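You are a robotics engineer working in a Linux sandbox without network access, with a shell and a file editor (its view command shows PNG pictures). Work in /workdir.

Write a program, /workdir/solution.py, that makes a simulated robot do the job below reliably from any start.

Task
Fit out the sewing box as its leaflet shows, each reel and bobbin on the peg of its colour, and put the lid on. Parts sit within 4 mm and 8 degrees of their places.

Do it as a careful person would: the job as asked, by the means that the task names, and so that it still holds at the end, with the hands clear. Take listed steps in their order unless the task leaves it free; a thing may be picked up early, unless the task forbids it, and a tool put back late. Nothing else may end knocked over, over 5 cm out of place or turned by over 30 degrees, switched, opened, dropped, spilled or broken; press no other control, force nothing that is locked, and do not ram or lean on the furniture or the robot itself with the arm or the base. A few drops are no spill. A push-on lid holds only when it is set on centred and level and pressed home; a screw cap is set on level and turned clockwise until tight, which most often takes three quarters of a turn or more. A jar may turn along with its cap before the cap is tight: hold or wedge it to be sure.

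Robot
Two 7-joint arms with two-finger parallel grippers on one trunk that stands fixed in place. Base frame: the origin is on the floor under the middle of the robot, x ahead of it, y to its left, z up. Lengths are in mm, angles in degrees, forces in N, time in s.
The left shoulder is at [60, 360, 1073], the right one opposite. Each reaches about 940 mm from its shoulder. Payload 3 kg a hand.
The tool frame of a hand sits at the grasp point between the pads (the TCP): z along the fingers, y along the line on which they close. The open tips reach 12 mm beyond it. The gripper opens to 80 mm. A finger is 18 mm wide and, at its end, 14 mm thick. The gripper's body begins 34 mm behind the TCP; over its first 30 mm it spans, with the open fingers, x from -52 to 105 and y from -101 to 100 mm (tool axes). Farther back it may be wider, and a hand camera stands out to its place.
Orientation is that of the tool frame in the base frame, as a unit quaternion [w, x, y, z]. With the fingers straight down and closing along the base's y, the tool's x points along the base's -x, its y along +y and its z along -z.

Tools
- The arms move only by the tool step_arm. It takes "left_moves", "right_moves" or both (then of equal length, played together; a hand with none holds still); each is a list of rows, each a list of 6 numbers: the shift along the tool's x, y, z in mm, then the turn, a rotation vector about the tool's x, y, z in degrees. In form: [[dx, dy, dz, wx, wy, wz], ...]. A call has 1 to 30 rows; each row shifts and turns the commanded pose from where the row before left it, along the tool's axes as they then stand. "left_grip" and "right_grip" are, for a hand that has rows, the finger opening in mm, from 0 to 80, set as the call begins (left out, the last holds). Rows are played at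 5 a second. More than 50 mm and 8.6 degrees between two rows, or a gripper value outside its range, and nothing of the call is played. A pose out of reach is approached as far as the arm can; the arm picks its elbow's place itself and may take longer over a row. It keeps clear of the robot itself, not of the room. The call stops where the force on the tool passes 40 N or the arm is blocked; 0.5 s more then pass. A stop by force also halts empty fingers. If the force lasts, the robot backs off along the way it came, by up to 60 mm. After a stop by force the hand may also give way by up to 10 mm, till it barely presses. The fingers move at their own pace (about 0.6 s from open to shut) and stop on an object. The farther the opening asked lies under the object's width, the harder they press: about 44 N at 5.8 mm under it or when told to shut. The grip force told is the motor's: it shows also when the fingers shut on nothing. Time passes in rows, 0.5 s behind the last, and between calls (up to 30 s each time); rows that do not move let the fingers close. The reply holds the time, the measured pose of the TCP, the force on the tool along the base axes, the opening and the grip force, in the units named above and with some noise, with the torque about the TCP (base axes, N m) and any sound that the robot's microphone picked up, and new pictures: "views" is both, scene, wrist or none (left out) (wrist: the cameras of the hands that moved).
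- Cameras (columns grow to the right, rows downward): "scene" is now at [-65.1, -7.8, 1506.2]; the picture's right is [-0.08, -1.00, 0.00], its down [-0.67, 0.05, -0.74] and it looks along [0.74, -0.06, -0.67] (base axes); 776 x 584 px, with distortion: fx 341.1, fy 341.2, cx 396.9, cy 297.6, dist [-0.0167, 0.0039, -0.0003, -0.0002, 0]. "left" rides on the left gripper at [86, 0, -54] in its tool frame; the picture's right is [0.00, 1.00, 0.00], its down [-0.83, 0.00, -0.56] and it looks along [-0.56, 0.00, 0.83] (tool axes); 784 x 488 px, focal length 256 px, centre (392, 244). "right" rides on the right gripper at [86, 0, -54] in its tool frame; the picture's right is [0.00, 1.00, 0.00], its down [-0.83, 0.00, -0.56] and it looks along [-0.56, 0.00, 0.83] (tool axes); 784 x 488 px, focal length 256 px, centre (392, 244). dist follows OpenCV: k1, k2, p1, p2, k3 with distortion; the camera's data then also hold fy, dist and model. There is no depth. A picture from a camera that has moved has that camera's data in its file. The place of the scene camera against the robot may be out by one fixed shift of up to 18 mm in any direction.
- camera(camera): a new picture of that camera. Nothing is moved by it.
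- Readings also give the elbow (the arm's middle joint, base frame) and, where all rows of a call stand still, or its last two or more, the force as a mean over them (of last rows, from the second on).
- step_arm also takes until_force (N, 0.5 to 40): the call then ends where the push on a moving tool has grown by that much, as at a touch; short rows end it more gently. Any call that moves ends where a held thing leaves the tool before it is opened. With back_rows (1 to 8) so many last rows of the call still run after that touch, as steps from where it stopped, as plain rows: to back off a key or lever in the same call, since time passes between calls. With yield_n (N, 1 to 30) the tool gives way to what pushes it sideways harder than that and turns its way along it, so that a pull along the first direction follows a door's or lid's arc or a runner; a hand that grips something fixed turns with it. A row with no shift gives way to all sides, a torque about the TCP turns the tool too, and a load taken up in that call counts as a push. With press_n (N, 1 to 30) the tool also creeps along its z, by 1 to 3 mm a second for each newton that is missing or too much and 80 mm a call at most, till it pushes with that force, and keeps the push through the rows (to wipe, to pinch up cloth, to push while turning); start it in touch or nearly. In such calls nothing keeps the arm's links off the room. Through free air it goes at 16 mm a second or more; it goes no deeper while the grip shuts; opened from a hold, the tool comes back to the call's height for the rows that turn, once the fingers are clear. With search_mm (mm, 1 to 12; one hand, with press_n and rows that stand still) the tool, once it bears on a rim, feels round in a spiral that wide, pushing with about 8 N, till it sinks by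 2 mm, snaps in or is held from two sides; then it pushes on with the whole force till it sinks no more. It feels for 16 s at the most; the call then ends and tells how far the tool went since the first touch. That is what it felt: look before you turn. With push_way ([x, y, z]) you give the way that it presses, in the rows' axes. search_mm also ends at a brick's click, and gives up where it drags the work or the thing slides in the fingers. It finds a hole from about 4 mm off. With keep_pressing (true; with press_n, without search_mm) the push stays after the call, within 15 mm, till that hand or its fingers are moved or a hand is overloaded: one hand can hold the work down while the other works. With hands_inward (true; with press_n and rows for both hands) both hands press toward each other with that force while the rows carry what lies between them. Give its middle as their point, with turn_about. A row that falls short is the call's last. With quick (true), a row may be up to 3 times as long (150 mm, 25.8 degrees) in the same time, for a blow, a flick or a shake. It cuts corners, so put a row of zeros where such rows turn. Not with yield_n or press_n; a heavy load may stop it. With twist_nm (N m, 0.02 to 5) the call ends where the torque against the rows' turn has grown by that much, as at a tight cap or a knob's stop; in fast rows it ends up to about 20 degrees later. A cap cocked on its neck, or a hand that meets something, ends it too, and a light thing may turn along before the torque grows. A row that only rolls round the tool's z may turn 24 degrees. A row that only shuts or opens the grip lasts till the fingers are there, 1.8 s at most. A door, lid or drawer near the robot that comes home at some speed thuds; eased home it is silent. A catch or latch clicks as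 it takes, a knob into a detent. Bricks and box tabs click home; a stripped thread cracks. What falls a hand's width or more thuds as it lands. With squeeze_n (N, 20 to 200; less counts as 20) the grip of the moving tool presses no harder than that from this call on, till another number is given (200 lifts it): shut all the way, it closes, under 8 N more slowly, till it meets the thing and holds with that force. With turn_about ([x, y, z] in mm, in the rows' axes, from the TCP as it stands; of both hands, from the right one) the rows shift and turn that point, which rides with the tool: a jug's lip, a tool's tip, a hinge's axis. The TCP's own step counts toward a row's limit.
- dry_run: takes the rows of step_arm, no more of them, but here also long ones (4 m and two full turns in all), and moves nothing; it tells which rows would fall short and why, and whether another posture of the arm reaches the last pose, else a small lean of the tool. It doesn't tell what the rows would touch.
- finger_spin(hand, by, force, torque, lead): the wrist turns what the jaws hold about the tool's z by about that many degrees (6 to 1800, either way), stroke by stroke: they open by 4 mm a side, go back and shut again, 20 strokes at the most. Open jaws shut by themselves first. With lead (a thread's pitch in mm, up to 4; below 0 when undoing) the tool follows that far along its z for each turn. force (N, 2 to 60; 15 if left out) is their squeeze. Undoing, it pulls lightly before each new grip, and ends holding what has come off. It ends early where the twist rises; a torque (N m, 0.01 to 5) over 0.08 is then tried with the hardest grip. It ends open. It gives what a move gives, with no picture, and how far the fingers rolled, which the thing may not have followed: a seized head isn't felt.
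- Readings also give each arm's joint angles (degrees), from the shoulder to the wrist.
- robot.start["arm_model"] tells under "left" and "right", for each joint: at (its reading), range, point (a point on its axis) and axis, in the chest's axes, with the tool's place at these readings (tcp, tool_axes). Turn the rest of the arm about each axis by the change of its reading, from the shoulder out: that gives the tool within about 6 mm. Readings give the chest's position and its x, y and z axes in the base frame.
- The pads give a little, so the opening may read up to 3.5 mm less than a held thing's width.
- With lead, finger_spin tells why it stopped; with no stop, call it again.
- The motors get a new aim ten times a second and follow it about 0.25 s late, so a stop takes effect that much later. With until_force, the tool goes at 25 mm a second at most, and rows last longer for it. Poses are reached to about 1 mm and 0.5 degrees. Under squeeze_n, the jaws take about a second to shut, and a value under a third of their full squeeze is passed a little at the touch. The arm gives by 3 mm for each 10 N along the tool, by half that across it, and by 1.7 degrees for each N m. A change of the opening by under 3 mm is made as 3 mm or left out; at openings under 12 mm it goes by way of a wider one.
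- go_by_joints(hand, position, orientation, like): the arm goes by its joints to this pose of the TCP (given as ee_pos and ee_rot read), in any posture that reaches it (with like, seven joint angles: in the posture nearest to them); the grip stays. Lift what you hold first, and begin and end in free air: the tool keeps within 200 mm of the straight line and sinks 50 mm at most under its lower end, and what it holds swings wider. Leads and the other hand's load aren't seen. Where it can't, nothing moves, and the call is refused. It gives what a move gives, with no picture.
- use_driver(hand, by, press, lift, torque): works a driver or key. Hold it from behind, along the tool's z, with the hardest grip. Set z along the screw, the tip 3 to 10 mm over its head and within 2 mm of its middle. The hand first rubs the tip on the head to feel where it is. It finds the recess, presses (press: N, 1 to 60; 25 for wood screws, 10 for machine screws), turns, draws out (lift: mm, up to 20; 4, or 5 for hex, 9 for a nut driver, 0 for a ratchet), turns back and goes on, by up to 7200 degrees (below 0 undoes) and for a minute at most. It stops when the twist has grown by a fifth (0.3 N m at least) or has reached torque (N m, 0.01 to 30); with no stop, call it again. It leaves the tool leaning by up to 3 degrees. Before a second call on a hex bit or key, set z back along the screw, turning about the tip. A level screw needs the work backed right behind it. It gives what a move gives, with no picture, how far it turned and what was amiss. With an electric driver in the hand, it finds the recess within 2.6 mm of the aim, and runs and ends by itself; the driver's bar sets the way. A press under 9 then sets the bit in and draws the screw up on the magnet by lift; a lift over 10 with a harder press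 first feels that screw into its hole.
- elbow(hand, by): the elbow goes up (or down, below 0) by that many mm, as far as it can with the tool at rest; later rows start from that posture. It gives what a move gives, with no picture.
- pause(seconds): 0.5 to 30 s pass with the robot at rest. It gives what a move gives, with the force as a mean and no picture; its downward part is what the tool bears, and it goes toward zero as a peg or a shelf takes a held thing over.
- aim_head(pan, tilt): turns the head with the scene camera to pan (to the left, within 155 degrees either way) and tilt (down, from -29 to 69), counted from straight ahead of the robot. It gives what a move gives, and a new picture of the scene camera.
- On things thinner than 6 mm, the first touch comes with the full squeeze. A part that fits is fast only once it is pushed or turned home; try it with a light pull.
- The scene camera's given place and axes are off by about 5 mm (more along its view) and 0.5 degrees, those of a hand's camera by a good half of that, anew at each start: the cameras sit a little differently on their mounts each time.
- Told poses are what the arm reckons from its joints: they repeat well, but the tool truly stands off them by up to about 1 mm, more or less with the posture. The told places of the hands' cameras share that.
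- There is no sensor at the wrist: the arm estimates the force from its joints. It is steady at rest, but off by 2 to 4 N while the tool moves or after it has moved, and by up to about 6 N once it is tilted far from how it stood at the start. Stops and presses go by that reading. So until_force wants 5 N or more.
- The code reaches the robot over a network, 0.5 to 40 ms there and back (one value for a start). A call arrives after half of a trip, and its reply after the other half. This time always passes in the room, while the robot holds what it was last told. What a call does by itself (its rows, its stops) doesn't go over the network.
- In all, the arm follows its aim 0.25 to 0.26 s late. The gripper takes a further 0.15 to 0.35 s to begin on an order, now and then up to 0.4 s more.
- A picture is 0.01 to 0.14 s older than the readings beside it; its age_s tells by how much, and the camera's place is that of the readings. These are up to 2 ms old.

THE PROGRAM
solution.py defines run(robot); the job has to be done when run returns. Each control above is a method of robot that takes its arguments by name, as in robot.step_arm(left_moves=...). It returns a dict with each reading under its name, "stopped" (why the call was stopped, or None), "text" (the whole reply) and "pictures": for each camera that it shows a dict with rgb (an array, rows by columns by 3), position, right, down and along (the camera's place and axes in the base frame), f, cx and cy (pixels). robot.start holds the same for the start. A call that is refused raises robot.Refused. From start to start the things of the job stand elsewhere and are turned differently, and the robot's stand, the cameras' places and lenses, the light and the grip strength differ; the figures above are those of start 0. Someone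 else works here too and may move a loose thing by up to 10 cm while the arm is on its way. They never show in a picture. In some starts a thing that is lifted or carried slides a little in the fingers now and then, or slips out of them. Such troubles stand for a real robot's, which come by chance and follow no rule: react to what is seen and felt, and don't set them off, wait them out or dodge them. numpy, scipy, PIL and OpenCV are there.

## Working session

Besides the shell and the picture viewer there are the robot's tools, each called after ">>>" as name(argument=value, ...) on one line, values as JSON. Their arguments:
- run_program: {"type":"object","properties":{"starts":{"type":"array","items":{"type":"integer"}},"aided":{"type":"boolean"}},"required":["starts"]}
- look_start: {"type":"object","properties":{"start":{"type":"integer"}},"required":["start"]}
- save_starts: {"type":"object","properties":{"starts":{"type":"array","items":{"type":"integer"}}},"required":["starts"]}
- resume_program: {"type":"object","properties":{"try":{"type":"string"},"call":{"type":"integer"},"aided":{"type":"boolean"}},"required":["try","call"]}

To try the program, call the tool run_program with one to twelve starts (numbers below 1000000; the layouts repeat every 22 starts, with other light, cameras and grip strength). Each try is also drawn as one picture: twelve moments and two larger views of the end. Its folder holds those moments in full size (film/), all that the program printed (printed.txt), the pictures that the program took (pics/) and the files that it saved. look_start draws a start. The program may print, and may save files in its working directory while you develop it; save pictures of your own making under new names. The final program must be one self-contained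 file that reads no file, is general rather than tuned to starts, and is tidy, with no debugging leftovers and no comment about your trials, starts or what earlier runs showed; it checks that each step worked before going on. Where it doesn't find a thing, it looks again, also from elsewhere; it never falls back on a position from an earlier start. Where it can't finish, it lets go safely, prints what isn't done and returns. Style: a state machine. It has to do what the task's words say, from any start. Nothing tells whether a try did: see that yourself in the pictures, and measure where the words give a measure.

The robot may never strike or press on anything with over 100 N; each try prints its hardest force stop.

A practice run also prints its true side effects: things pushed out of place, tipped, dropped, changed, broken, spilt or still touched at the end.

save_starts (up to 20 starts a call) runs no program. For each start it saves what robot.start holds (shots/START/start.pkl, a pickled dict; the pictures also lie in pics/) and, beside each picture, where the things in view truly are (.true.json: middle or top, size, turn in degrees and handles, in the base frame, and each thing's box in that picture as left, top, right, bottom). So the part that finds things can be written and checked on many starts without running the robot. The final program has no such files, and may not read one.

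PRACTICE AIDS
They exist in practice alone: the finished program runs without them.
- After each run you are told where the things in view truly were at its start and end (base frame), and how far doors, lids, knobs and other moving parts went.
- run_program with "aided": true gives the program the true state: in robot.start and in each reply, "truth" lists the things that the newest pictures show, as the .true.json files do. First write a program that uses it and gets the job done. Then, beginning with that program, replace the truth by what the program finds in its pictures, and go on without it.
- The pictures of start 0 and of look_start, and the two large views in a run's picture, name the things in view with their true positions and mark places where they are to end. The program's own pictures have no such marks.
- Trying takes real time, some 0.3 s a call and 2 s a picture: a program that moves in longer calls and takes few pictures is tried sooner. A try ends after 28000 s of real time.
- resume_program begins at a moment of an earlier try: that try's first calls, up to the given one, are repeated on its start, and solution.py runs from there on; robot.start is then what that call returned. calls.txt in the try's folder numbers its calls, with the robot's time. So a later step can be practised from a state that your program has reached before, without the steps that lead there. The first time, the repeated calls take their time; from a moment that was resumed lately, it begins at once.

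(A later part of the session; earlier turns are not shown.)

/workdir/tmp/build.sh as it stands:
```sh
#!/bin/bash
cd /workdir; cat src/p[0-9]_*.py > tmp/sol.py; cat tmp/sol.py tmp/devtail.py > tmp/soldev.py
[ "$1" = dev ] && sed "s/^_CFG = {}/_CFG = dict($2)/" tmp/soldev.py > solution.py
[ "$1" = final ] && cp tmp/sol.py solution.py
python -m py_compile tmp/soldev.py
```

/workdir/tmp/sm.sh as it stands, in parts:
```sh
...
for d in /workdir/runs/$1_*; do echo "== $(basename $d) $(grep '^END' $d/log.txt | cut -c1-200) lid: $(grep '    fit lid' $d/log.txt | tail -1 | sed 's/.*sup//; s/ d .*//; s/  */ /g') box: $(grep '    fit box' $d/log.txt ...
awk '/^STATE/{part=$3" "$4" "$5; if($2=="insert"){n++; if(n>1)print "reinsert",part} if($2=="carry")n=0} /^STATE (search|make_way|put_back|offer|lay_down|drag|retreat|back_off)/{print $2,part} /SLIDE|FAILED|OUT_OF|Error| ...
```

```bash
cd /workdir/tmp; cp -r ../src src_v11; ./build.sh dev "drop=('reel','bobbin','needle','thimble','pincushion','tape','tin'),stop=1500,seed=5"; grep "^_CFG" ../solution.py
```

```text
_CFG = dict(drop=('reel','bobbin','needle','thimble','pincushion','tape','tin'),stop=1500,seed=5)
```

>>> run_program(starts=[37,52], aided=true)

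```text
start 37: the program did not end by itself; ended at 1829 s after 783 calls; force stops 0; side effects: sb reel blue is still touched; picture: runs/045_start37/film.png
truly, at the start (base frame, mm): long divider middle [656.0, 188.0, 755.0], turned -82.0 degrees; short divider middle [588.0, 179.0, 755.0], turned -82.0 degrees; short divider middle [622.0, 184.0, 755.0], turned -82.0 degrees; peg rack middle [647.0, -136.0, 773.0], turned -62.0 degrees; cotton reel middle [591.0, -293.0, 758.0], turned 78.0 degrees; plastic bobbin middle [693.0, -422.0, 746.0], turned 109.0 degrees; cotton reel middle [700.0, -287.0, 758.0], turned 99.0 degrees; plastic bobbin middle [632.0, -458.0, 746.0], turned 95.0 degrees; cotton reel middle [689.0, -469.0, 758.0], turned 79.0 degrees; plastic bobbin middle [645.0, -342.0, 746.0], turned 123.0 degrees; cotton reel middle [690.0, -373.0, 758.0], turned 90.0 degrees; plastic bobbin middle [747.0, -411.0, 746.0], turned 86.0 degrees; brass thimble middle [854.0, -342.0, 751.0], turned 83.0 degrees; needle case middle [785.0, -420.0, 768.0], turned 74.0 degrees; felt pincushion middle [864.0, -401.0, 758.0], turned -75.0 degrees; round tape measure middle [778.0, -295.0, 750.0], turned -62.0 degrees
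truly, at the end (base frame, mm): long divider middle [778.0, -109.0, 759.0], turned -91.0 degrees; short divider middle [745.0, -147.0, 759.0], turned 0.0 degrees; short divider middle [746.0, -70.0, 759.0], turned 0.0 degrees; peg rack middle [809.0, -109.0, 781.0], turned -91.0 degrees; cotton reel middle [810.0, -45.0, 780.0], turned 43.0 degrees; plastic bobbin middle [693.0, -422.0, 746.0], turned 109.0 degrees; cotton reel middle [760.0, -122.0, 769.0], turned 145.0 degrees; plastic bobbin middle [632.0, -458.0, 746.0], turned 95.0 degrees; cotton reel middle [808.0, -141.0, 780.0], turned 27.0 degrees; plastic bobbin middle [645.0, -342.0, 746.0], turned 123.0 degrees; cotton reel middle [643.0, -100.0, 802.0], turned -112.0 degrees; plastic bobbin middle [747.0, -411.0, 746.0], turned 86.0 degrees; brass thimble middle [854.0, -342.0, 751.0], turned 83.0 degrees; needle case middle [785.0, -420.0, 768.0], turned 74.0 degrees; felt pincushion middle [864.0, -401.0, 758.0], turned -75.0 degrees; round tape measure middle [778.0, -295.0, 750.0], turned -62.0 degrees

start 52: the program ran to its end; ended at 2881 s after 1230 calls; force stops 0; side effects: none; picture: runs/045_start52/film.png
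truly, at the start (base frame, mm): long divider middle [658.0, 286.0, 755.0], turned -77.0 degrees; short divider middle [592.0, 270.0, 755.0], turned -77.0 degrees; short divider middle [625.0, 278.0, 755.0], turned -77.0 degrees; peg rack middle [640.0, 13.0, 773.0], turned -80.0 degrees; cotton reel middle [716.0, -291.0, 758.0], turned 85.0 degrees; plastic bobbin middle [586.0, -254.0, 746.0], turned 70.0 degrees; cotton reel middle [706.0, -169.0, 758.0], turned 109.0 degrees; plastic bobbin middle [645.0, -249.0, 746.0], turned 112.0 degrees; cotton reel middle [829.0, -405.0, 758.0], turned 61.0 degrees; plastic bobbin middle [590.0, -178.0, 746.0], turned 115.0 degrees; cotton reel middle [712.0, -245.0, 758.0], turned 125.0 degrees; plastic bobbin middle [639.0, -330.0, 746.0], turned 120.0 degrees; brass thimble middle [763.0, -296.0, 751.0], turned 86.0 degrees; needle case middle [847.0, -279.0, 768.0], turned 108.0 degrees; felt pincushion middle [845.0, -335.0, 758.0], turned -86.0 degrees; round tape measure middle [784.0, -224.0, 750.0], turned -87.0 degrees
truly, at the end (base frame, mm): long divider middle [776.0, -53.0, 773.0], turned -91.0 degrees; short divider middle [613.0, 84.0, 751.0], turned 90.0 degrees; short divider middle [633.0, -49.0, 751.0], turned -90.0 degrees; peg rack middle [800.0, -48.0, 781.0], turned -90.0 degrees; cotton reel middle [800.0, 17.0, 780.0], turned 25.0 degrees; plastic bobbin middle [800.0, 16.0, 804.0], turned 44.0 degrees; cotton reel middle [800.0, -15.0, 780.0], turned 62.0 degrees; plastic bobbin middle [800.0, -15.0, 804.0], turned 107.0 degrees; cotton reel middle [800.0, -79.0, 780.0], turned 67.0 degrees; plastic bobbin middle [800.0, -79.0, 804.0], turned 114.0 degrees; cotton reel middle [800.0,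 -111.0, 780.0], turned 158.0 degrees; plastic bobbin middle [800.0, -112.0, 804.0], turned 169.0 degrees; brass thimble middle [786.0, -142.0, 771.0], turned -3.0 degrees; needle case middle [804.0, -144.0, 781.0], turned 131.0 degrees; felt pincushion middle [831.0, -284.0, 758.0], turned -81.0 degrees; round tape measure middle [784.0, -224.0, 750.0], turned -87.0 degrees
Stopped, no grip takes the long divider to its place. Not done: long divider, first short divider, second short divider, pincushion, tape measure, button tin, lid.
```

```bash
cd /workdir/runs; for s in 52 37; do echo == $s; grep -v TRUTH 045_start$s/log.txt | grep "STATE \(review\|accept\|put_back\|drag\|retreat\|approach\)\|hunt\|STAGED\|FAILED\|  plan" | sed 's/  */ /g; s/\[ /[/g; s/STATE //; s/ F \[.*STOP/ /; s/: the held.*//; s/ plan \(.\)[a-z]* cost \([0-9.]*\).* lean \([0-9>]*\).* to / \1 c\2 \3 to /; s/hunt [a-z ]* \([0-9]*\) \[/h\1[/' | awk '/^approach/{printf "%s", $0; next} {print}' | cut -c1-110 | sed -n '9,$p' | tr '\n' ';' | sed 's/accept/\naccept/g'; echo; done
```

```text
== 52
approach red reel r c5.8 0>0>0 to rack; #134 r 21 t275 [739.7, -201.5, 836.5]  STAGED;approach red reel r c5.7 0>0>0 to rack;
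accept red reel;review red reel;approach yellow reel r c3.6 0>0>0 to rack; #184 r 14 t384 [756.7, -74.5, 849.5]  STAGED; h3[753.8 -81.7 766.5] 3 lean 0 0.97 2s;approach yellow reel l c15.2 0>0>0 to rack;
accept yellow reel;review yellow reel;approach green reel r c1.6 0>0>0 to rack; #239 r 21 t513 [810.6, -101.4, 867.8]  STAGED; h3[815.2 -95.5 778.3] -128 lean 13 0.57 4s; h5[806.6 -44.5 750.4] 10 lean 90 0.60 6s; h8[811.1 -98.5 780.3] -10 lean 0 0.81 3s;approach green reel r c2.2 0>0>0 to rack;
accept green reel;review green reel;approach blue reel r c1.2 0>0>0 to rack; #321 r 12 t696 [762.7, -154.8, 837.2]  STAGED;approach blue reel r c3.8 0>0>0 to rack;
accept blue reel;review blue reel;approach red bobbin l c1.9 0>0>0 to rack; #380 l 21 t823 [786.2, 20.5, 859.4]  STAGED; h3[740.7 63.2 755.3] -41 lean 3 0.93 2s;approach red bobbin l c7.2 3>0>0 to rack;
accept red bobbin;review red bobbin;approach yellow bobbin l c3.8 0>0>0 to rack; #431 l 19 t930 [712.8, -139.0, 813.9]  STAGED;approach yellow bobbin r c3.7 0>0>0 to rack;
accept yellow bobbin;review yellow bobbin;approach green bobbin r c1.7 0>0>0 to rack; #484 r 16 t1046 [790.5, -53.2, 862.3]  STAGED; h3[745.6 -108.8 754.4] -174 lean 0 0.83 2s;approach green bobbin r c5.3 0>0>0 to [737.61 -94.91 748.43];drag green bobbin; h3[738.5 -95.2 753.3] -148 lean 0 0.84 2s;approach green bobbin r c3.6 0>0>0 to [632.9 30.25 740.62];approach green bobbin r c1.6 0>0>0 to rack;
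accept green bobbin;review green bobbin;approach blue bobbin r c1.3 0>0>0 to rack; #572 r 17 t1227 [692.1, -250.9, 801.9]  STAGED;approach blue bobbin r c1.1 0>0>0 to rack;
accept blue bobbin;review blue bobbin;approach needle case r c0.4 0>0>0 to rack; #622 r 13 t1330 [824.6, -185.4, 831.3]  STAGED;approach needle case r c0.4 0>0>0 to rack;
accept needle case;review needle case;approach thimble r c13.2 0>0>0 to rack; #673 r 22 t1438 [790.0, -68.2, 852.1]  STAGED; h3[788.7 -62.9 773.1] 2 lean 0 0.95 2s;approach thimble r c15.8 0>0>0 to [762.83 -159.5 762.11];drag thimble; h3[783.9 -75.6 774.2] 110 lean 52 0.83 3s; h5[784.2 -77.3 774.5] -98 lean 78 0.77 10s;approach thimble r c6.1 78>78>78 to [756.18 -89.17 772.22];drag thimble; h3[785.1 -86.3 771.7] -92 lean 90 0.84 2s; h5[785.1 -85.9 771.2] -92 lean 90 0.83 3s;approach thimble r c3.7 90>90>90 to [764.85 -152.19 771.22];drag thimble; h3[778.5 -125.3 772.6] -91 lean 90 0.80 3s; h5[779.6 -125.2 770.5] -97 lean 90 0.59 7s;approach thimble r c0.0 90>90>90 to [771.55 -141.39 772.62]; h3[779.4 -126. 772.6] -91 lean 90 0.00 3s; h5[1065.3 -66.8 766.4] 154 lean 90 0.22 5s; h8[779.4 -126. 771.5] -97 lean 90 0.77 8s; h5[780. -125.3 771. ] -92 lean 90 0.61 46s;approach thimble r c0.6 90>90>90 to [773.44 -142.12 771.54];drag thimble; h3[778.8 -126.7 772.7] -96 lean 90 0.80 2s; h5[780.1 -126.9 770.9] -96 lean 90 0.58 7s;approach thimble r c0.6 90>90>90 to [772.58 -142.82 772.68];drag thimble; h3[779.2 -126.4 773.8] -93 lean 90 0.81 4s; h5[781. -126.6 770.3] -107 lean 90 0.56 8s;approach thimble r c0.6 90>90>90 to [772.56 -142.47 773.81];drag thimble; h3[786.7 -149.4 761.4] 100 lean 90 0.45 5s; h5[790.8 -145.9 751.4] 0 lean 0 0.00 7s; h8[772. -153.4 773.8] -93 lean 90 0.00 8s; h5[797.5 -158.6 751.4] 0 lean 0 0.00 7s; h8[772.7 -149.6 769.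 ] 19 lean 90 0.30 6s;FAILED thimble not found: thimble;approach pincushion r c4.8 0>0>0 to box; #954 r 26 t2202 [829.7, -277.3, 810.8]  STAGED;approach pincushion r c4.8 0>0>0 to box;put_back pincushion;review pincushion; h5[731.3 -9.6 759.8] -90 lean 0 0.84 6s; h5[733.2 -86.4 759.7] -90 lean 0 0.82 6s;approach first short divider r c1.3 0>0>0 to box;put_back first short divider; h3[741.4 -89.7 770.5] -89 lean 16 0.76 11s; h3[732. -8.9 769.1] -90 lean 15 0.86 4s; h5[737.8 -8.8 770.2] -90 lean 15 0.86 7s;review first short divider; h5[771.9 -50.6 773.6] -54 lean 164 0.72 17s;approach first short divider l c0.5 15>0>0 to [632.9 -49.75 740.21];approach second short divider r c0.6 0>0>0 to [612.9 70.25 740.21]; h3[728.6 -89.8 766.9] 30 lean 164 0.88 4s; h5[728. -90.1 766.8] -90 lean 17 0.90 6s;approach second short divider r c4.6 17>0>0 to [612.9 70.25 740.21];FAILED long divider no grip takes the long divider to its place;
== 37

accept rack;review rack;approach red reel r c1.8 0>0>0 to rack; #163 r 19 t353 [659.5, -216.2, 817.2]  STAGED;approach red reel r c1.9 0>0>0 to rack;
accept red reel;review red reel;approach yellow reel r c1.2 0>0>0 to rack; #213 r 15 t464 [792.4, -109.4, 867.3]  STAGED; h3[797.2 -124. 785.2] -36 lean 24 0.90 2s; h5[797.4 -123.5 784.8] -36 lean 25 0.89 3s;approach yellow reel r c33.4 25>0>0 to [633.85 -150.67 740.69];approach yellow reel r c1.3 0>0>0 to rack;put_back yellow reel; h3[760.8 -122.3 770.5] 26 lean 38 0.89 2s; h5[760. -122.4 770.5] 26 lean 38 0.76 7s;review yellow reel;approach yellow reel r c7.0 38>0>0 to [633.85 -70.67 740.71]; h3[760.4 -122.6 768.8] 25 lean 40 0.90 2s; h5[760.2 -122.5 770.4] 25 lean 38 0.77 8s;approach yellow reel r c9.0 40>0>0 to [633.85 -70.67 740.71]; h3[760.7 -122.5 769.3] 26 lean 39 0.90 2s; h5[760.3 -122.6 770.6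] 26 lean 38 0.74 8s;approach yellow reel r c13.4 39>0>0 to [593.85 -110.67 740.71]; h3[760.5 -122.4 769. ] 25 lean 40 0.89 2s; h5[760.1 -122.2 770.1] 26 lean 39 0.76 8s;approach yellow reel l c16.4 40>9>0 to [631.73 -112.45 742.33]; h3[760.5 -122.4 769.1] 25 lean 40 0.89 2s; h5[760.2 -122.3 770.5] 26 lean 38 0.74 8s;approach yellow reel r c16.7 40>0>0 to [633.85 -70.67 740.71]; h3[760.6 -122.7 769.1] 26 lean 40 0.89 2s; h5[760.3 -122.5 770.7] 26 lean 38 0.74 8s;approach yellow reel r c16.8 40>0>0 to [633.85 -70.67 740.71]; h3[760.8 -122.4 769.3] 26 lean 39 0.89 2s; h5[760.2 -122.6 770.5] 26 lean 39 0.76 8s;approach yellow reel r c19.1 39>15>0 to [633.01 -75.39 743.63]; h3[760.4 -122.6 769.6] 26 lean 40 0.89 2s; h5[760.2 -122.5 770.7] 25 lean 38 0.75 8s;approach yellow reel r c20.3 40>0>0 to [633.85 -70.67 740.71]; h3[760.4 -122.5 769.4] 26 lean 40 0.90 2s; h5[760.2 -122.5 770.6] 27 lean 38 0.75 9s;approach yellow reel r c20.9 40>15>0 to [593.01 -105.96 743.63]; h3[760.5 -122.5 769.2] 26 lean 40 0.89 2s; h5[760.3 -122.5 770.6] 26 lean 38 0.74 8s;approach yellow reel l c21.3 40>0>0 to [633.85 -150.67 740.71]; h3[760.5 -122.5 769.3] 25 lean 40 0.91 2s; h5[760.2 -122.4 770.3] 26 lean 38 0.74 9s;approach yellow reel l c21.4 40>15>0 to [633.01 -65.96 743.63]; h3[760.6 -122.6 768.7] 25 lean 40 0.88 2s; h5[760.3 -122.6 770.6] 26 lean 38 0.75 7s;FAILED yellow reel the yellow reel would not go in;approach green reel r c0.5 0>0>0 to rack; #591 r 20 t1401 [795.5, -176.4, 871.2]  STAGED; h3[808.3 -171.8 798.5] 178 lean 32 0.64 4s; h5[807.7 -170.6 797.8] -172 lean 29 0.73 7s;approach green reel r c8.8 29>0>0 to [633.85 -70.67 740.71]; h3[837.3 -158.5 751.7] 89 lean 90 0.37 4s; h8[840.9 -127.6 755.5] 80 lean 90 0.47 7s; h5[807.1 -169.6 797.5] -173 lean 30 0.73 7s;approach green reel r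 c10.9 30>0>0 to [633.85 -70.67 740.71]; h3[809. -171.7 798.2] 175 lean 35 0.60 4s; h5[807.3 -169.8 797.6] -173 lean 30 0.75 7s;approach green reel r c12.8 30>0>0 to [633.85 -70.67 740.71];approach green reel r c0.5 0>0>0 to rack;
accept green reel;review green reel;approach blue reel r c0.3 0>0>0 to rack; #747 r 14 t1764 [717.0, -327.7, 809.2]  STAGED; h3[734.3 -310. 753.5] 61 lean 90 0.92 2s; h5[734.1 -309.5 753.5] 61 lean 90 0.91 4s;approach blue reel r c11.4 90>9>0 to [631.25 -69.73 742.33];
```

```bash
cd /workdir/runs; L=045_start37/log.txt; n=$(grep -n "lean 25>0>0" $L | head -1 | cut -d: -f1); sed -n "$n,\$p" $L | grep -v "fit box\|fit rack\|divider\|views': 'wrist'" | sed 's/  */ /g; s/\[ /[/g' | cut -c1-135 | head -150
```

```text
 plan right cost 33.4 fall 0.0 pick [64.9 24.61] 707 place [60. 20.] 490 hold [3.03 0. 37.68] open 34 lean 25>0>0 roll 0.41 0.00 to [63
 #231 r 29 {'right_grip': 34.0} t510 [805.5, -126.0, 883.2] F [-0.8, -1.4, 0.1] o 34.1 
 fit yellow reel [232] sup 0.89 at [790.94 -119.82 768.44] d [-0.35 -0.77 0. ] [-0. 0. -0.27]
 #233 r 4 {'until_force': 10} t514 [804.9, -126.4, 822.2] F [-0.7, -1.1, 0.3] o 34.1 
 presence yellow reel 0.64
 fit yellow reel [232, 234] sup 0.81 at [791.1 -119.08 767.33] d [0.16 0.74 -1.11] [-0. 0. -0.16]
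 #235 r 2 t516 [805.4, -125.4, 818.2] F [-1.7, -1.0, -0.2] o 34.1 
STATE descend yellow reel
 #236 r 7 {'until_force': 8} t518 [805.4, -125.7, 801.9] F [-0.4, -1.2, 0.6] o 34.1 
STATE grasp yellow reel
 #237 r 6 {'squeeze_n': 200, 'right_grip': 0.0} t520 [805.4, -125.7, 802.2] F [0.1, -1.0, 0.9] o 24.2 
 TRUTH cotton reel [797.0, -124.0, 784.0] 110.0 tilt 24
 fit yellow reel [238] sup 0.55 at [791. -119.04 767.37] d [0. -0.01 -0.01] [0. 0. -0.09]
 fit yellow reel [238] sup 0.60 at [791.23 -118.6 767.53] d [0.22 0.43 0.16] [0.68 -0.42 -0.42]
STATE carry yellow reel
 #239 r 5 t522 [805.0, -125.2, 817.3] F [-2.0, -1.4, -2.8] o 24.2 
 TRUTH cotton reel [810.0, -45.0, 793.0] 48.0 tilt 1
 TRUTH cotton reel [796.0, -124.0, 799.0] 109.0 tilt 25
 #240 r 5 t524 [805.1, -124.6, 876.1] F [-0.3, -0.7, -1.8] o 24.1 
 TRUTH cotton reel [817.0, -47.0, 806.0] 43.0 tilt 11
 TRUTH cotton reel [796.0, -123.0, 858.0] 109.0 tilt 25
 #241 r 14 t527 [635.1, -147.6, 836.6] F [0.1, -1.1, 0.5] o 24.1 
 TRUTH cotton reel [633.0, -151.0, 816.0] 108.0 tilt 1
 #242 r 2 {'until_force': 12} t528 [634.7, -147.6, 826.7] F [0.0, -1.0, 1.7] o 24.1 
 TRUTH cotton reel [633.0, -151.0, 806.0] 108.0 tilt 1
STATE align yellow reel
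 #243 r 2 {'until_force': 10} t529 [634.8, -147.7, 826.7] F [0.0, -1.1, 1.6] o 24.1 
 TRUTH cotton reel [633.0, -151.0, 807.0] 108.0 tilt 1
 #245 r 5 {'until_force': 10} t533 [635.5, -147.3, 794.5] F [-0.1, -1.1, 1.8] o 24.1 
 TRUTH cotton reel [633.0, -151.0, 774.0] 108.0 tilt 1
 SLIDE [-1.28 0.21 -0.12 0.07 1.71 0.01] 0.60 > 0.67
STATE insert yellow reel
 #247 r 2 {'until_force': 10} t536 [636.4, -147.9, 790.9] F [-1.0, -0.3, 0.9] o 24.1 
 TRUTH cotton reel [635.0, -151.0, 771.0] 108.0 tilt 1
 #248 r 10 {'until_force': 8} t538 [636.2, -147.8, 778.6] F [-0.4, -0.1, 1.1] o 24.1 
 TRUTH cotton reel [634.0, -151.0, 758.0] 108.0 tilt 1
 #249 r 2 {'until_force': 8} t539 [636.2, -147.8, 778.5] F [-0.4, 0.4, 0.9] o 24.1 
 TRUTH cotton reel [634.0, -151.0, 758.0] 109.0 tilt 1
STATE release yellow reel
 #250 r 6 {'right_grip': 34.0} t541 [636.2, -147.8, 778.5] F [-0.3, 0.3, 0.9] o 34.1 
 #251 r 7 t543 [636.1, -148.2, 808.2] F [-0.6, -0.7, -1.4] o 34.1 
 #252 r 3 {'right_grip': 80.0} t545 [635.9, -148.5, 853.3] F [-1.4, -1.8, -0.5] o 80.0 
STATE check yellow reel
STATE search_again yellow reel
 #253 r 11 {'right_grip': 80.0} t548 [613.8, -220.9, 900.2] F [1.3, 0.3, -1.2] o 80.0 
 #255 r 7 {'right_grip': 80.0} t550 [674.3, -150.1, 899.7] F [0.7, -0.8, 0.0] o 80.0 
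 #257 r 8 {'right_grip': 80.0} t553 [614.0, -80.8, 899.9] F [0.3, -2.0, 1.9] o 80.0 
 fit yellow reel [256, 258, 254] sup 0.27 at [810.94 -78.46 761.88] d [-0.04 -1.5 -0.82] [0.57 -0.04 0. ]
 fit yellow reel [256, 258, 254] sup 0.35 at [813.77 -79.69 759.77] d [2.79 -2.73 -2.93] [0.99 1.61 -0.01]
 search yellow reel () (array([634.8, -151.4, 740.7]), 0, 0) 0.90 0s
STATE choose yellow reel
STATE approach yellow reel
 plan right cost 1.3 fall 1.9 pick [60. 10.] 510 place [69.35 10. ] 697 hold [0. 0. 28.] open 34 lean 0>0>0 roll 0.00 0.00 to rack
 #259 r 20 {'right_grip': 34.0} t560 [635.0, -151.2, 849.6] F [-0.2, 0.2, 0.7] o 33.8 
 fit yellow reel [260] sup 0.85 at [634.58 -151.04 740.69] d [-0.27 0.39 0. ] [0. 0. -0.]
 #261 r 4 {'until_force': 10} t564 [634.9, -151.3, 792.4] F [0.3, -1.0, 1.3] o 33.8 
 fit yellow reel [260, 262] sup 0.84 at [634.24 -151.33 740.44] d [-0.34 -0.29 -0.26] [0. 0. -0.]
 #263 r 2 t565 [634.2, -151.2, 789.6] F [0.5, -0.8, 1.9] o 33.8 
STATE descend yellow reel
 #264 r 9 {'until_force': 8} t568 [634.1, -151.7, 768.2] F [0.5, -1.4, 1.8] o 33.8 
STATE grasp yellow reel
 #265 r 6 {'squeeze_n': 200, 'right_grip': 0.0} t570 [634.0, -151.7, 768.5] F [0.6, -1.8, 2.1] o 24.6 
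 fit yellow reel [266] sup 0.80 at [634.03 -151.37 740.44] d [-0.19 -0.05 -0. ] [0. 0. -0.]
 fit yellow reel [266] sup 0.82 at [634.02 -151.45 740.53] d [-0.02 -0.08 0.09] [0.09 -0.1 0. ]
STATE carry yellow reel
 #267 r 5 t572 [633.7, -152.1, 783.5] F [-0.5, -0.9, -1.3] o 24.6 
 #268 r 3 t574 [633.7, -151.9, 810.4] F [0.2, -0.4, -0.5] o 24.6 
 #269 r 12 t576 [810.9, -76.5, 882.8] F [-0.4, -0.5, -0.1] o 24.6 
STATE align yellow reel
 #270 r 2 {'until_force': 10} t578 [810.9, -76.7, 882.7] F [-0.5, -0.5, -0.3] o 24.6 
 presence rack 0.69
 #272 r 5 {'until_force': 10} t580 [811.4, -77.9, 866.8] F [0.0, -1.0, 0.6] o 24.5 STOP stopped in row 4 (right hand): the force on the
 TRUTH cotton reel [811.0, -77.0, 857.0] 117.0 tilt 2
STATE insert yellow reel
 #274 r 2 {'until_force': 10} t584 [811.5, -77.8, 866.6] F [-0.3, -0.9, 1.1] o 24.5 STOP stopped in row 1 (right hand): the force on th
 TRUTH cotton reel [817.0, -47.0, 806.0] 43.0 tilt 12
 TRUTH cotton reel [811.0, -77.0, 856.0] 117.0 tilt 2
 #275 r 5 t585 [810.7, -77.6, 870.8] F [0.1, -0.6, -0.7] o 24.5 
 TRUTH cotton reel [811.0, -77.0, 861.0] 117.0 tilt 2
STATE align yellow reel
 #276 r 3 {'until_force': 10} t586 [810.8, -77.4, 882.9] F [-0.3, -0.3, -1.9] o 24.5 
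 TRUTH cotton reel [811.0, -77.0, 873.0] 117.0 tilt 2
 SLIDE [-1.28 -0.04 0.35 0.05 2.33 -0.01] 0.82 > 0.75
 presence rack 0.69
 #278 r 5 {'until_force': 10} t590 [810.9, -76.9, 866.7] F [-0.1, -0.9, 1.0] o 24.5 STOP stopped in row 3 (right hand): the force on th
 TRUTH cotton reel [811.0, -76.0, 857.0] 117.0 tilt 1
STATE insert yellow reel
 #280 r 2 {'until_force': 10} t592 [811.7, -77.1, 866.2] F [-0.2, -0.6, -0.2] o 24.4 STOP stopped in row 1 (right hand): the force on t
 TRUTH cotton reel [812.0, -77.0, 857.0] 116.0 tilt 3
 #281 r 5 t594 [810.8, -77.1, 871.4] F [0.2, -1.0, -1.2] o 24.4 
 TRUTH cotton reel [811.0, -77.0, 861.0] 116.0 tilt 4
STATE align yellow reel
 #282 r 3 {'until_force': 10} t595 [810.4, -76.3, 882.4] F [-0.1, -1.4, -0.7] o 24.4 
 TRUTH cotton reel [810.0, -76.0, 873.0] 116.0 tilt 3
 SLIDE [-1.48 0.1 0.46 0.08 2.32 -0.01] 0.75 > 0.73
 presence rack 0.69
 #284 r 5 {'until_force': 10} t599 [810.9, -77.2, 866.3] F [-0.3, -0.8, 1.2] o 24.4 STOP stopped in row 4 (right hand): the force on th
 TRUTH cotton reel [811.0, -76.0, 857.0] 115.0 tilt 1
 TRUTH cotton reel [811.0, -76.0, 857.0] 116.0 tilt 1
STATE insert yellow reel
 #286 r 2 {'until_force': 10} t601 [811.0, -77.5, 865.4] F [-1.0, -0.4, 1.2] o 24.2 STOP stopped in row 1 (right hand): the force on th
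 TRUTH cotton reel [811.0, -77.0, 856.0] 114.0 tilt 3
 #287 r 5 t603 [811.1, -77.1, 870.5] F [-0.5, -0.4, -1.0] o 24.2 
 TRUTH cotton reel [811.0, -77.0, 861.0] 114.0 tilt 3
STATE align yellow reel
 #288 r 3 {'until_force': 10} t604 [810.7, -76.2, 882.4] F [0.1, -1.0, -2.0] o 24.2 
 TRUTH cotton reel [811.0, -76.0, 873.0] 114.0 tilt 3
 SLIDE [-1.67 0.06 0.49 0.02 3.4 -0.03] 0.73 > 0.78
 presence rack 0.67
 #290 r 5 {'until_force': 10} t608 [810.8, -75.8, 865.8] F [-0.8, -1.0, 0.9] o 24.2 STOP stopped in row 4 (right hand): the force on th
 TRUTH cotton reel [818.0, -47.0, 806.0] 43.0 tilt 11
 TRUTH cotton reel [811.0, -75.0, 857.0] 113.0 tilt 1
 TRUTH cotton reel [811.0, -76.0, 857.0] 113.0 tilt 1
STATE insert yellow reel
 #292 r 2 {'until_force': 10} t610 [811.5, -77.0, 865.5] F [0.0, -0.6, 0.2] o 24.1 STOP stopped in row 1 (right hand): the force on the
 TRUTH cotton reel [811.0, -77.0, 857.0] 111.0 tilt 2
 #293 r 5 t612 [810.7, -76.0, 870.1] F [-1.1, -0.7, -1.4] o 24.1 
 TRUTH cotton reel [811.0, -76.0, 862.0] 111.0 tilt 3
STATE align yellow reel
 #294 r 3 {'until_force': 10} t613 [811.1, -76.2, 882.1] F [-0.7, -0.7, -1.3] o 24.1 
 TRUTH cotton reel [811.0, -76.0, 873.0] 111.0 tilt 2
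 TRUTH cotton reel [811.0, -76.0, 873.0] 111.0 tilt 2
 SLIDE [-1.41 0.08 0.56 0.05 2.36 -0.02] 0.78 > 0.75
 presence rack 0.66
 #296 r 5 {'until_force': 10} t617 [810.9, -75.8, 865.6] F [-0.7, -1.5, 1.7] o 24.1 STOP stopped in row 4 (right hand): the force on th
STATE insert yellow reel
 #298 r 2 {'until_force': 10} t619 [811.9, -76.5, 864.7] F [-0.4, -1.7, 0.1] o 23.6 STOP stopped in row 1 (right hand): the force on th
 TRUTH cotton reel [812.0, -76.0, 857.0] 104.0 tilt 5
 #299 r 5 t621 [810.9, -76.3, 869.9] F [-1.0, -1.3, -0.5] o 23.6 
 TRUTH cotton reel [811.0, -76.0, 862.0] 104.0 tilt 5
STATE put_back yellow reel
STATE carry yellow reel
 #300 r 5 t622 [809.9, -76.1, 885.5] F [-0.4, -0.4, -1.2] o 23.6 
 TRUTH cotton reel [810.0, -76.0, 878.0] 105.0 tilt 5
 #301 r 12 t624 [684.6, -129.4, 835.9] F [1.2, -0.8, 1.4] o 0.0 STOP stopped in row 8 (right hand): the held thing left the tool; 
 TRUTH cotton reel [760.0, -121.0, 770.0] 145.0 tilt 39
STATE back_off yellow reel
 #302 r 7 t626 [684.0, -128.5, 896.3] F [-0.5, -2.0, -1.9] o 0.0 
 TRUTH cotton reel [760.0, -122.0, 769.0] 145.0 tilt 38
STATE search_again yellow reel
 #303 r 8 {'right_grip': 80.0} t628 [664.0, -199.8, 900.4] F [-0.2, 0.6, 0.5] o 80.0 
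 #305 r 7 {'right_grip': 80.0} t631 [723.8, -129.3, 899.9] F [-0.5, -1.5, -0.1] o 80.0 
 #307 r 8 {'right_grip': 80.0} t634 [663.8, -59.6, 899.9] F [0.1, -2.1, 0.2] o 80.0 
 fit yellow reel [306, 308, 304] sup 0.18 at [811.13 -78.87 762.84] d [0.8 -1.13 0.29] [0.44 0.31 0. ]
 fit yellow reel [306, 308, 304] sup 0.30 at [815.97 -78.7 759.26] d [5.64 -0.96 -3.29] [2.37 3.73 0.01]
 search yellow reel () (array([630. , -407.6, 740.7]), 0, 0) 0.11 0s
 hunt yellow reel 3 [760.8 -122.3 770.5] 26 lean 38 0.89 2s
 #309 r 8 {'right_grip': 80.0} t641 [736.4, -78.6, 877.1] F [0.5, -1.9, 1.1] o 80.0 
 #311 r 15 {'right_grip': 80.0} t646 [710.9, -123.5, 876.8] F [0.9, 0.0, 0.6] o 80.0 
 #313 r 15 {'right_grip': 80.0} t650 [739.2, -167.9, 877.5] F [0.4, 0.1, 0.4] o 80.0 
```

```bash
cd /workdir/runs; L=045_start37/log.txt; n=$(grep -n "lean 38>0>0" $L | head -1 | cut -d: -f1); sed -n "$n,\$p" $L | grep -v "fit box\|fit rack\|divider\|views': 'wrist'\|_grip': 80\|search \|hunt" | sed 's/  */ /g; s/\[ /[/g' | cut -c1-135 | head -44; echo ======; L=045_start52/log.txt; n=$(grep -n "STATE put_back pincushion" $L | head -1 | cut -d: -f1); sed -n "$((n-22)),$((n+100))p" $L | grep -v "views': 'wrist'\|_grip': 80" | awk '/fit box/{if(p)next; p=1; print; next} {p=0; print}' | sed 's/  */ /g; s/\[ /[/g' | cut -c1-135 | tail -62
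```

```text
 plan right cost 7.0 fall 0.0 pick [-153.99 -1.98] 659 place [80. -40.] 662 hold [3.21 0. 36.83] open 34 lean 38>0>0 roll 0.00 0.00 to 
 #330 r 5 {'right_grip': 34.0} t705 [768.6, -118.3, 867.0] F [0.9, -0.3, 0.3] o 33.6 
 fit yellow reel [331] sup 0.82 at [749.61 -126.92 756.28] d [-1.17 0.26 0. ] [0. -0. -1.11]
 #332 r 4 {'until_force': 10} t709 [767.7, -118.5, 807.3] F [-1.1, -1.1, 2.2] o 33.6 
 fit yellow reel [331, 333] sup 0.52 at [749.83 -126.7 756.75] d [0.22 0.22 0.47] [-0. -0. -0.05]
 fit yellow reel [331, 333] sup 0.61 at [749.67 -125.98 756.55] d [0.06 0.94 0.27] [-0. 0. -1.92]
 #334 r 2 t711 [768.9, -118.5, 805.3] F [-1.0, -1.4, 1.4] o 33.6 
STATE descend yellow reel
 #335 r 7 {'until_force': 8} t712 [768.9, -118.6, 798.7] F [-1.0, -1.1, -0.5] o 33.6 STOP stopped in row 5 (right hand): the force on t
 TRUTH cotton reel [813.0, -46.0, 806.0] 44.0 tilt 19
STATE back_off yellow reel
 #336 r 7 t714 [768.6, -118.8, 858.7] F [0.9, -1.2, -0.7] o 33.6 
 TRUTH cotton reel [807.0, -47.0, 805.0] 47.0 tilt 31
STATE search_again yellow reel
 fit yellow reel [341, 343, 339] sup 0.26 at [810.8 -78.72 763.13] d [1.19 -0.96 0.57] [0.28 0.53 -0. ]
 fit yellow reel [341, 343, 339] sup 0.29 at [812.98 -81.28 766.46] d [3.37 -3.53 3.9 ] [-1.36 -0.77 -0.01]
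STATE choose yellow reel
STATE make_way yellow reel
STATE approach yellow reel
 plan right cost 9.0 fall 0.0 pick [24.9 0.15] 665 place [80. 40.] 509 hold [-5.79 0. 39.89] open 34 lean 40>0>0 roll 0.00 0.00 to [633
 #354 r 30 {'right_grip': 34.0} t770 [773.4, -117.4, 869.5] F [0.1, -0.5, 0.7] o 34.0 
 #355 r 4 {'right_grip': 34.0} t771 [769.4, -117.4, 868.4] F [-0.3, -0.2, 0.3] o 34.0 
 fit yellow reel [356] sup 0.92 at [750.44 -127.21 755. ] d [0.53 0.21 0. ] [-0. 0. 1.01]
 #357 r 4 {'until_force': 10} t774 [770.2, -117.5, 835.7] F [0.1, -0.9, 1.6] o 34.0 STOP stopped in row 3 (right hand): the force on th
 TRUTH cotton reel [807.0, -47.0, 804.0] 47.0 tilt 30
STATE back_off yellow reel
 #358 r 7 t776 [768.9, -117.3, 895.4] F [-0.6, -0.1, -1.6] o 34.0 
 TRUTH cotton reel [807.0, -47.0, 805.0] 47.0 tilt 30
STATE search_again yellow reel
 fit yellow reel [362, 364, 360] sup 0.25 at [810.98 -78.98 763.1 ] d [1.27 -1.04 0.55] [0.11 0.49 -0. ]
 fit yellow reel [362, 364, 360] sup 0.20 at [812.57 -82.68 768.51] d [2.85 -4.75 5.95] [-2.02 -5.64 0.05]
STATE choose yellow reel
STATE make_way yellow reel
STATE approach yellow reel
 plan right cost 13.4 fall 0.0 pick [-154.42 -20.99] 603 place [100. -60.] 606 hold [7.79 0. 37.5 ] open 34 lean 39>0>0 roll 0.00 0.00 
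 #375 r 6 {'right_grip': 34.0} t820 [766.6, -119.3, 870.0] F [-0.2, -0.7, 0.6] o 34.3 
 fit yellow reel [376] sup 0.66 at [749.34 -127.54 755.36] d [-1.11 -0.15 -0. ] [0. -0. 0.78]
 #377 r 4 {'until_force': 10} t823 [765.4, -119.2, 834.7] F [-0.3, -1.2, 1.8] o 34.3 STOP stopped in row 3 (right hand): the force on t
STATE back_off yellow reel
 #378 r 8 t825 [765.8, -119.2, 895.0] F [0.2, -1.4, -2.8] o 34.3 
 TRUTH cotton reel [807.0, -47.0, 805.0] 47.0 tilt 30
STATE search_again yellow reel
 fit yellow reel [383, 385, 381] sup 0.27 at [811.08 -79.08 763.19] d [1.32 -1.16 0.63] [0.1 0.32 -0. ]
 fit yellow reel [383, 385, 381] sup 0.28 at [813.03 -81.2 767.83] d [3.27 -3.29 5.27] [-0.59 -1.23 0. ]
======
 #1006 r 2 {'until_force': 10} t2312 [728.8, 51.9, 805.6] F [0.7, -1.8, -1.2] o 44.2 
 #1007 r 11 {'until_force': 8} t2314 [729.3, 52.1, 805.2] F [0.7, -2.3, -0.3] o 44.2 STOP stopped in row 6 (right hand): the force on t
 TRUTH felt pincushion [730.0, 53.0, 794.0] -70.0 tilt 1
 #1008 r 5 t2315 [728.9, 52.1, 810.9] F [0.2, -1.2, -3.0] o 44.2 
 TRUTH felt pincushion [729.0, 53.0, 799.0] -70.0 tilt 1
STATE put_back pincushion
STATE carry pincushion
 #1009 r 5 t2317 [728.2, 52.0, 825.4] F [1.6, 0.3, -1.5] o 44.2 
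 TRUTH felt pincushion [729.0, 53.0, 814.0] -70.0 tilt 1
 #1010 r 3 t2319 [727.3, 51.4, 844.6] F [0.6, 0.0, -1.1] o 44.2 
 TRUTH felt pincushion [728.0, 52.0, 833.0] -70.0 tilt 1
 #1011 r 20 t2323 [831.8, -284.3, 819.2] F [2.5, 0.2, -0.8] o 44.2 
 TRUTH felt pincushion [833.0, -284.0, 808.0] -80.0 tilt 1
STATE align pincushion
 #1012 r 2 {'until_force': 10} t2324 [831.8, -284.1, 819.3] F [2.5, 0.3, -0.8] o 44.2 
 TRUTH felt pincushion [833.0, -283.0, 808.0] -80.0 tilt 1
 #1014 r 5 {'until_force': 10} t2328 [831.3, -284.8, 786.0] F [0.4, 0.1, 0.6] o 44.2 
STATE insert pincushion
 #1016 r 2 {'until_force': 10} t2330 [830.8, -284.6, 780.6] F [3.0, -0.5, 0.7] o 44.2 
 #1017 r 10 {'until_force': 8} t2332 [830.7, -284.9, 769.9] F [3.0, -0.8, 0.6] o 44.2 
 #1018 r 2 {'until_force': 8} t2334 [830.7, -284.9, 769.9] F [3.0, -0.9, 0.5] o 44.2 
STATE release pincushion
 #1019 r 6 {'right_grip': 63.0} t2336 [830.7, -284.9, 769.9] F [1.7, 0.0, 0.7] o 63.2 
 #1020 r 8 t2338 [831.1, -285.0, 800.2] F [0.1, -0.8, -1.8] o 63.2 
STATE check pincushion
 fit pincushion [1022] sup 0.86 at [830.6 -284.6 741.61] d [-0.14 0.03 0. ] [0. -0. -0.]
STATE choose pincushion
STATE review pincushion
 fit box [1024, 1026, 1028, 1030, 1032] sup 0.34 at [755.72 -23.62 739.95] d [0.56 0.46 -0.42] [0. 0. -0.2]
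 fit long divider [1024, 1026, 1028, 1030, 1032] sup 0.62 at [768.09 -24.08 748.79] d [-0.67 -0.1 0.78] [-0. -0.01 -0.13]
 fit long divider [1024, 1026, 1028, 1030, 1032] sup 0.59 at [768.09 -24.81 748.86] d [-0.68 -0.84 0.85] [0.02 0.12 -0.14]
 fit box [1024, 1026, 1028, 1030, 1032] sup 0.34 at [755.71 -24.02 739.94] d [0.55 0.06 -0.42] [0. 0. -0.18]
 fit first short divider [1024, 1026, 1028, 1030, 1032] sup 0.02 at [735.06 13.59 747.56] d [-0.1 -0.37 -0.44] [-0.03 -0. 0.04]
 fit first short divider [1024, 1026, 1028, 1030, 1032] sup 0.01 at [732.13 13.06 745.08] d [-3.03 -0.9 -2.93] [-0.03 1.27 0.16]
 fit box [1024, 1026, 1028, 1030, 1032] sup 0.34 at [755.71 -24.02 739.94] d [0.55 0.06 -0.42] [0. 0. -0.18]
 fit second short divider [1024, 1026, 1028, 1030, 1032] sup 0.00 at [735.77 -62.36 748.04] d [0. 0.07 0.04] [-0. -0. 0.]
 fit second short divider [1024, 1026, 1028, 1030, 1032] sup 0.00 at [735.82 -60.78 746.69] d [0.06 1.66 -1.32] [-0.16 -0.05 0.1 ]
 hunt first short divider 5 [731.3 -9.6 759.8] -90 lean 0 0.84 6s
 hunt second short divider 5 [733.2 -86.4 759.7] -90 lean 0 0.82 6s
STATE choose pincushion
STATE approach first short divider
 plan right cost 1.3 fall 0.0 pick [-179.97 5. ] 691 place [0.45 5. ] 676 hold [0. 0. 22.] open 15 lean 0>0>0 roll -0.00 0.00 to box
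 #1033 r 5 {'right_grip': 15.0} t2390 [731.6, -9.8, 851.3] F [1.6, -1.7, 0.3] o 38.1 
 fit first short divider [1034] sup 0.84 at [731.21 -9.02 748.76] d [-0.07 0.6 0. ] [-0. 0. 0.38]
 #1035 r 4 {'until_force': 10} t2395 [731.0, -8.7, 786.4] F [1.0, -0.9, -0.1] o 14.1 
 fit first short divider [1034, 1036] sup 0.77 at [731.19 -9. 749.24] d [-0.01 0.03 0.48] [-0. -0. -0.08]
 #1037 r 2 t2397 [730.8, -8.7, 784.0] F [0.8, -0.4, -0.2] o 14.1 
STATE descend first short divider
 #1038 r 6 {'until_force': 8} t2399 [730.5, -8.6, 771.5] F [-0.8, -1.2, 1.6] o 14.1 
STATE grasp first short divider
 #1039 r 6 {'squeeze_n': 200, 'right_grip': 0.0} t2402 [730.9, -8.7, 770.6] F [0.3, -1.4, 1.6] o 4.5 
 fit first short divider [1040] sup 0.02 at [731.19 -8.73 749.24] d [0. -0.04 -0. ] [-0. -0. -0.]
 fit first short divider [1040] sup 0.02 at [731.19 -8.75 749.22] d [-0. -0.01 -0.02] [0. 0. -0.01]
STATE carry first short divider
 #1041 r 5 t2404 [730.8, -9.0, 785.5] F [2.0, -1.2, -1.7] o 4.5 
 #1042 r 4 t2406 [730.8, -9.5, 822.3] F [0.9, -1.1, -0.6] o 4.5 
 #1043 r 30 t2413 [734.6, 9.3, 843.9] F [1.6, -0.5, -0.8] o 4.5 
 #1044 r 8 t2415 [735.6, 13.7, 855.6] F [1.1, -0.5, -1.3] o 4.5 
 #1045 r 2 {'until_force': 12} t2417 [735.4, 13.3, 836.1] F [1.7, -0.2, 0.9] o 4.5 
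STATE align first short divider
 #1046 r 2 {'until_force': 10} t2418 [735.3, 14.3, 836.3] F [1.5, -1.0, 0.1] o 4.5 
 fit box [1047] sup 0.44 at [755.53 -24.54 740.2 ] d [0.36 -0.46 -0.16] [0. 0. -0.12]
```

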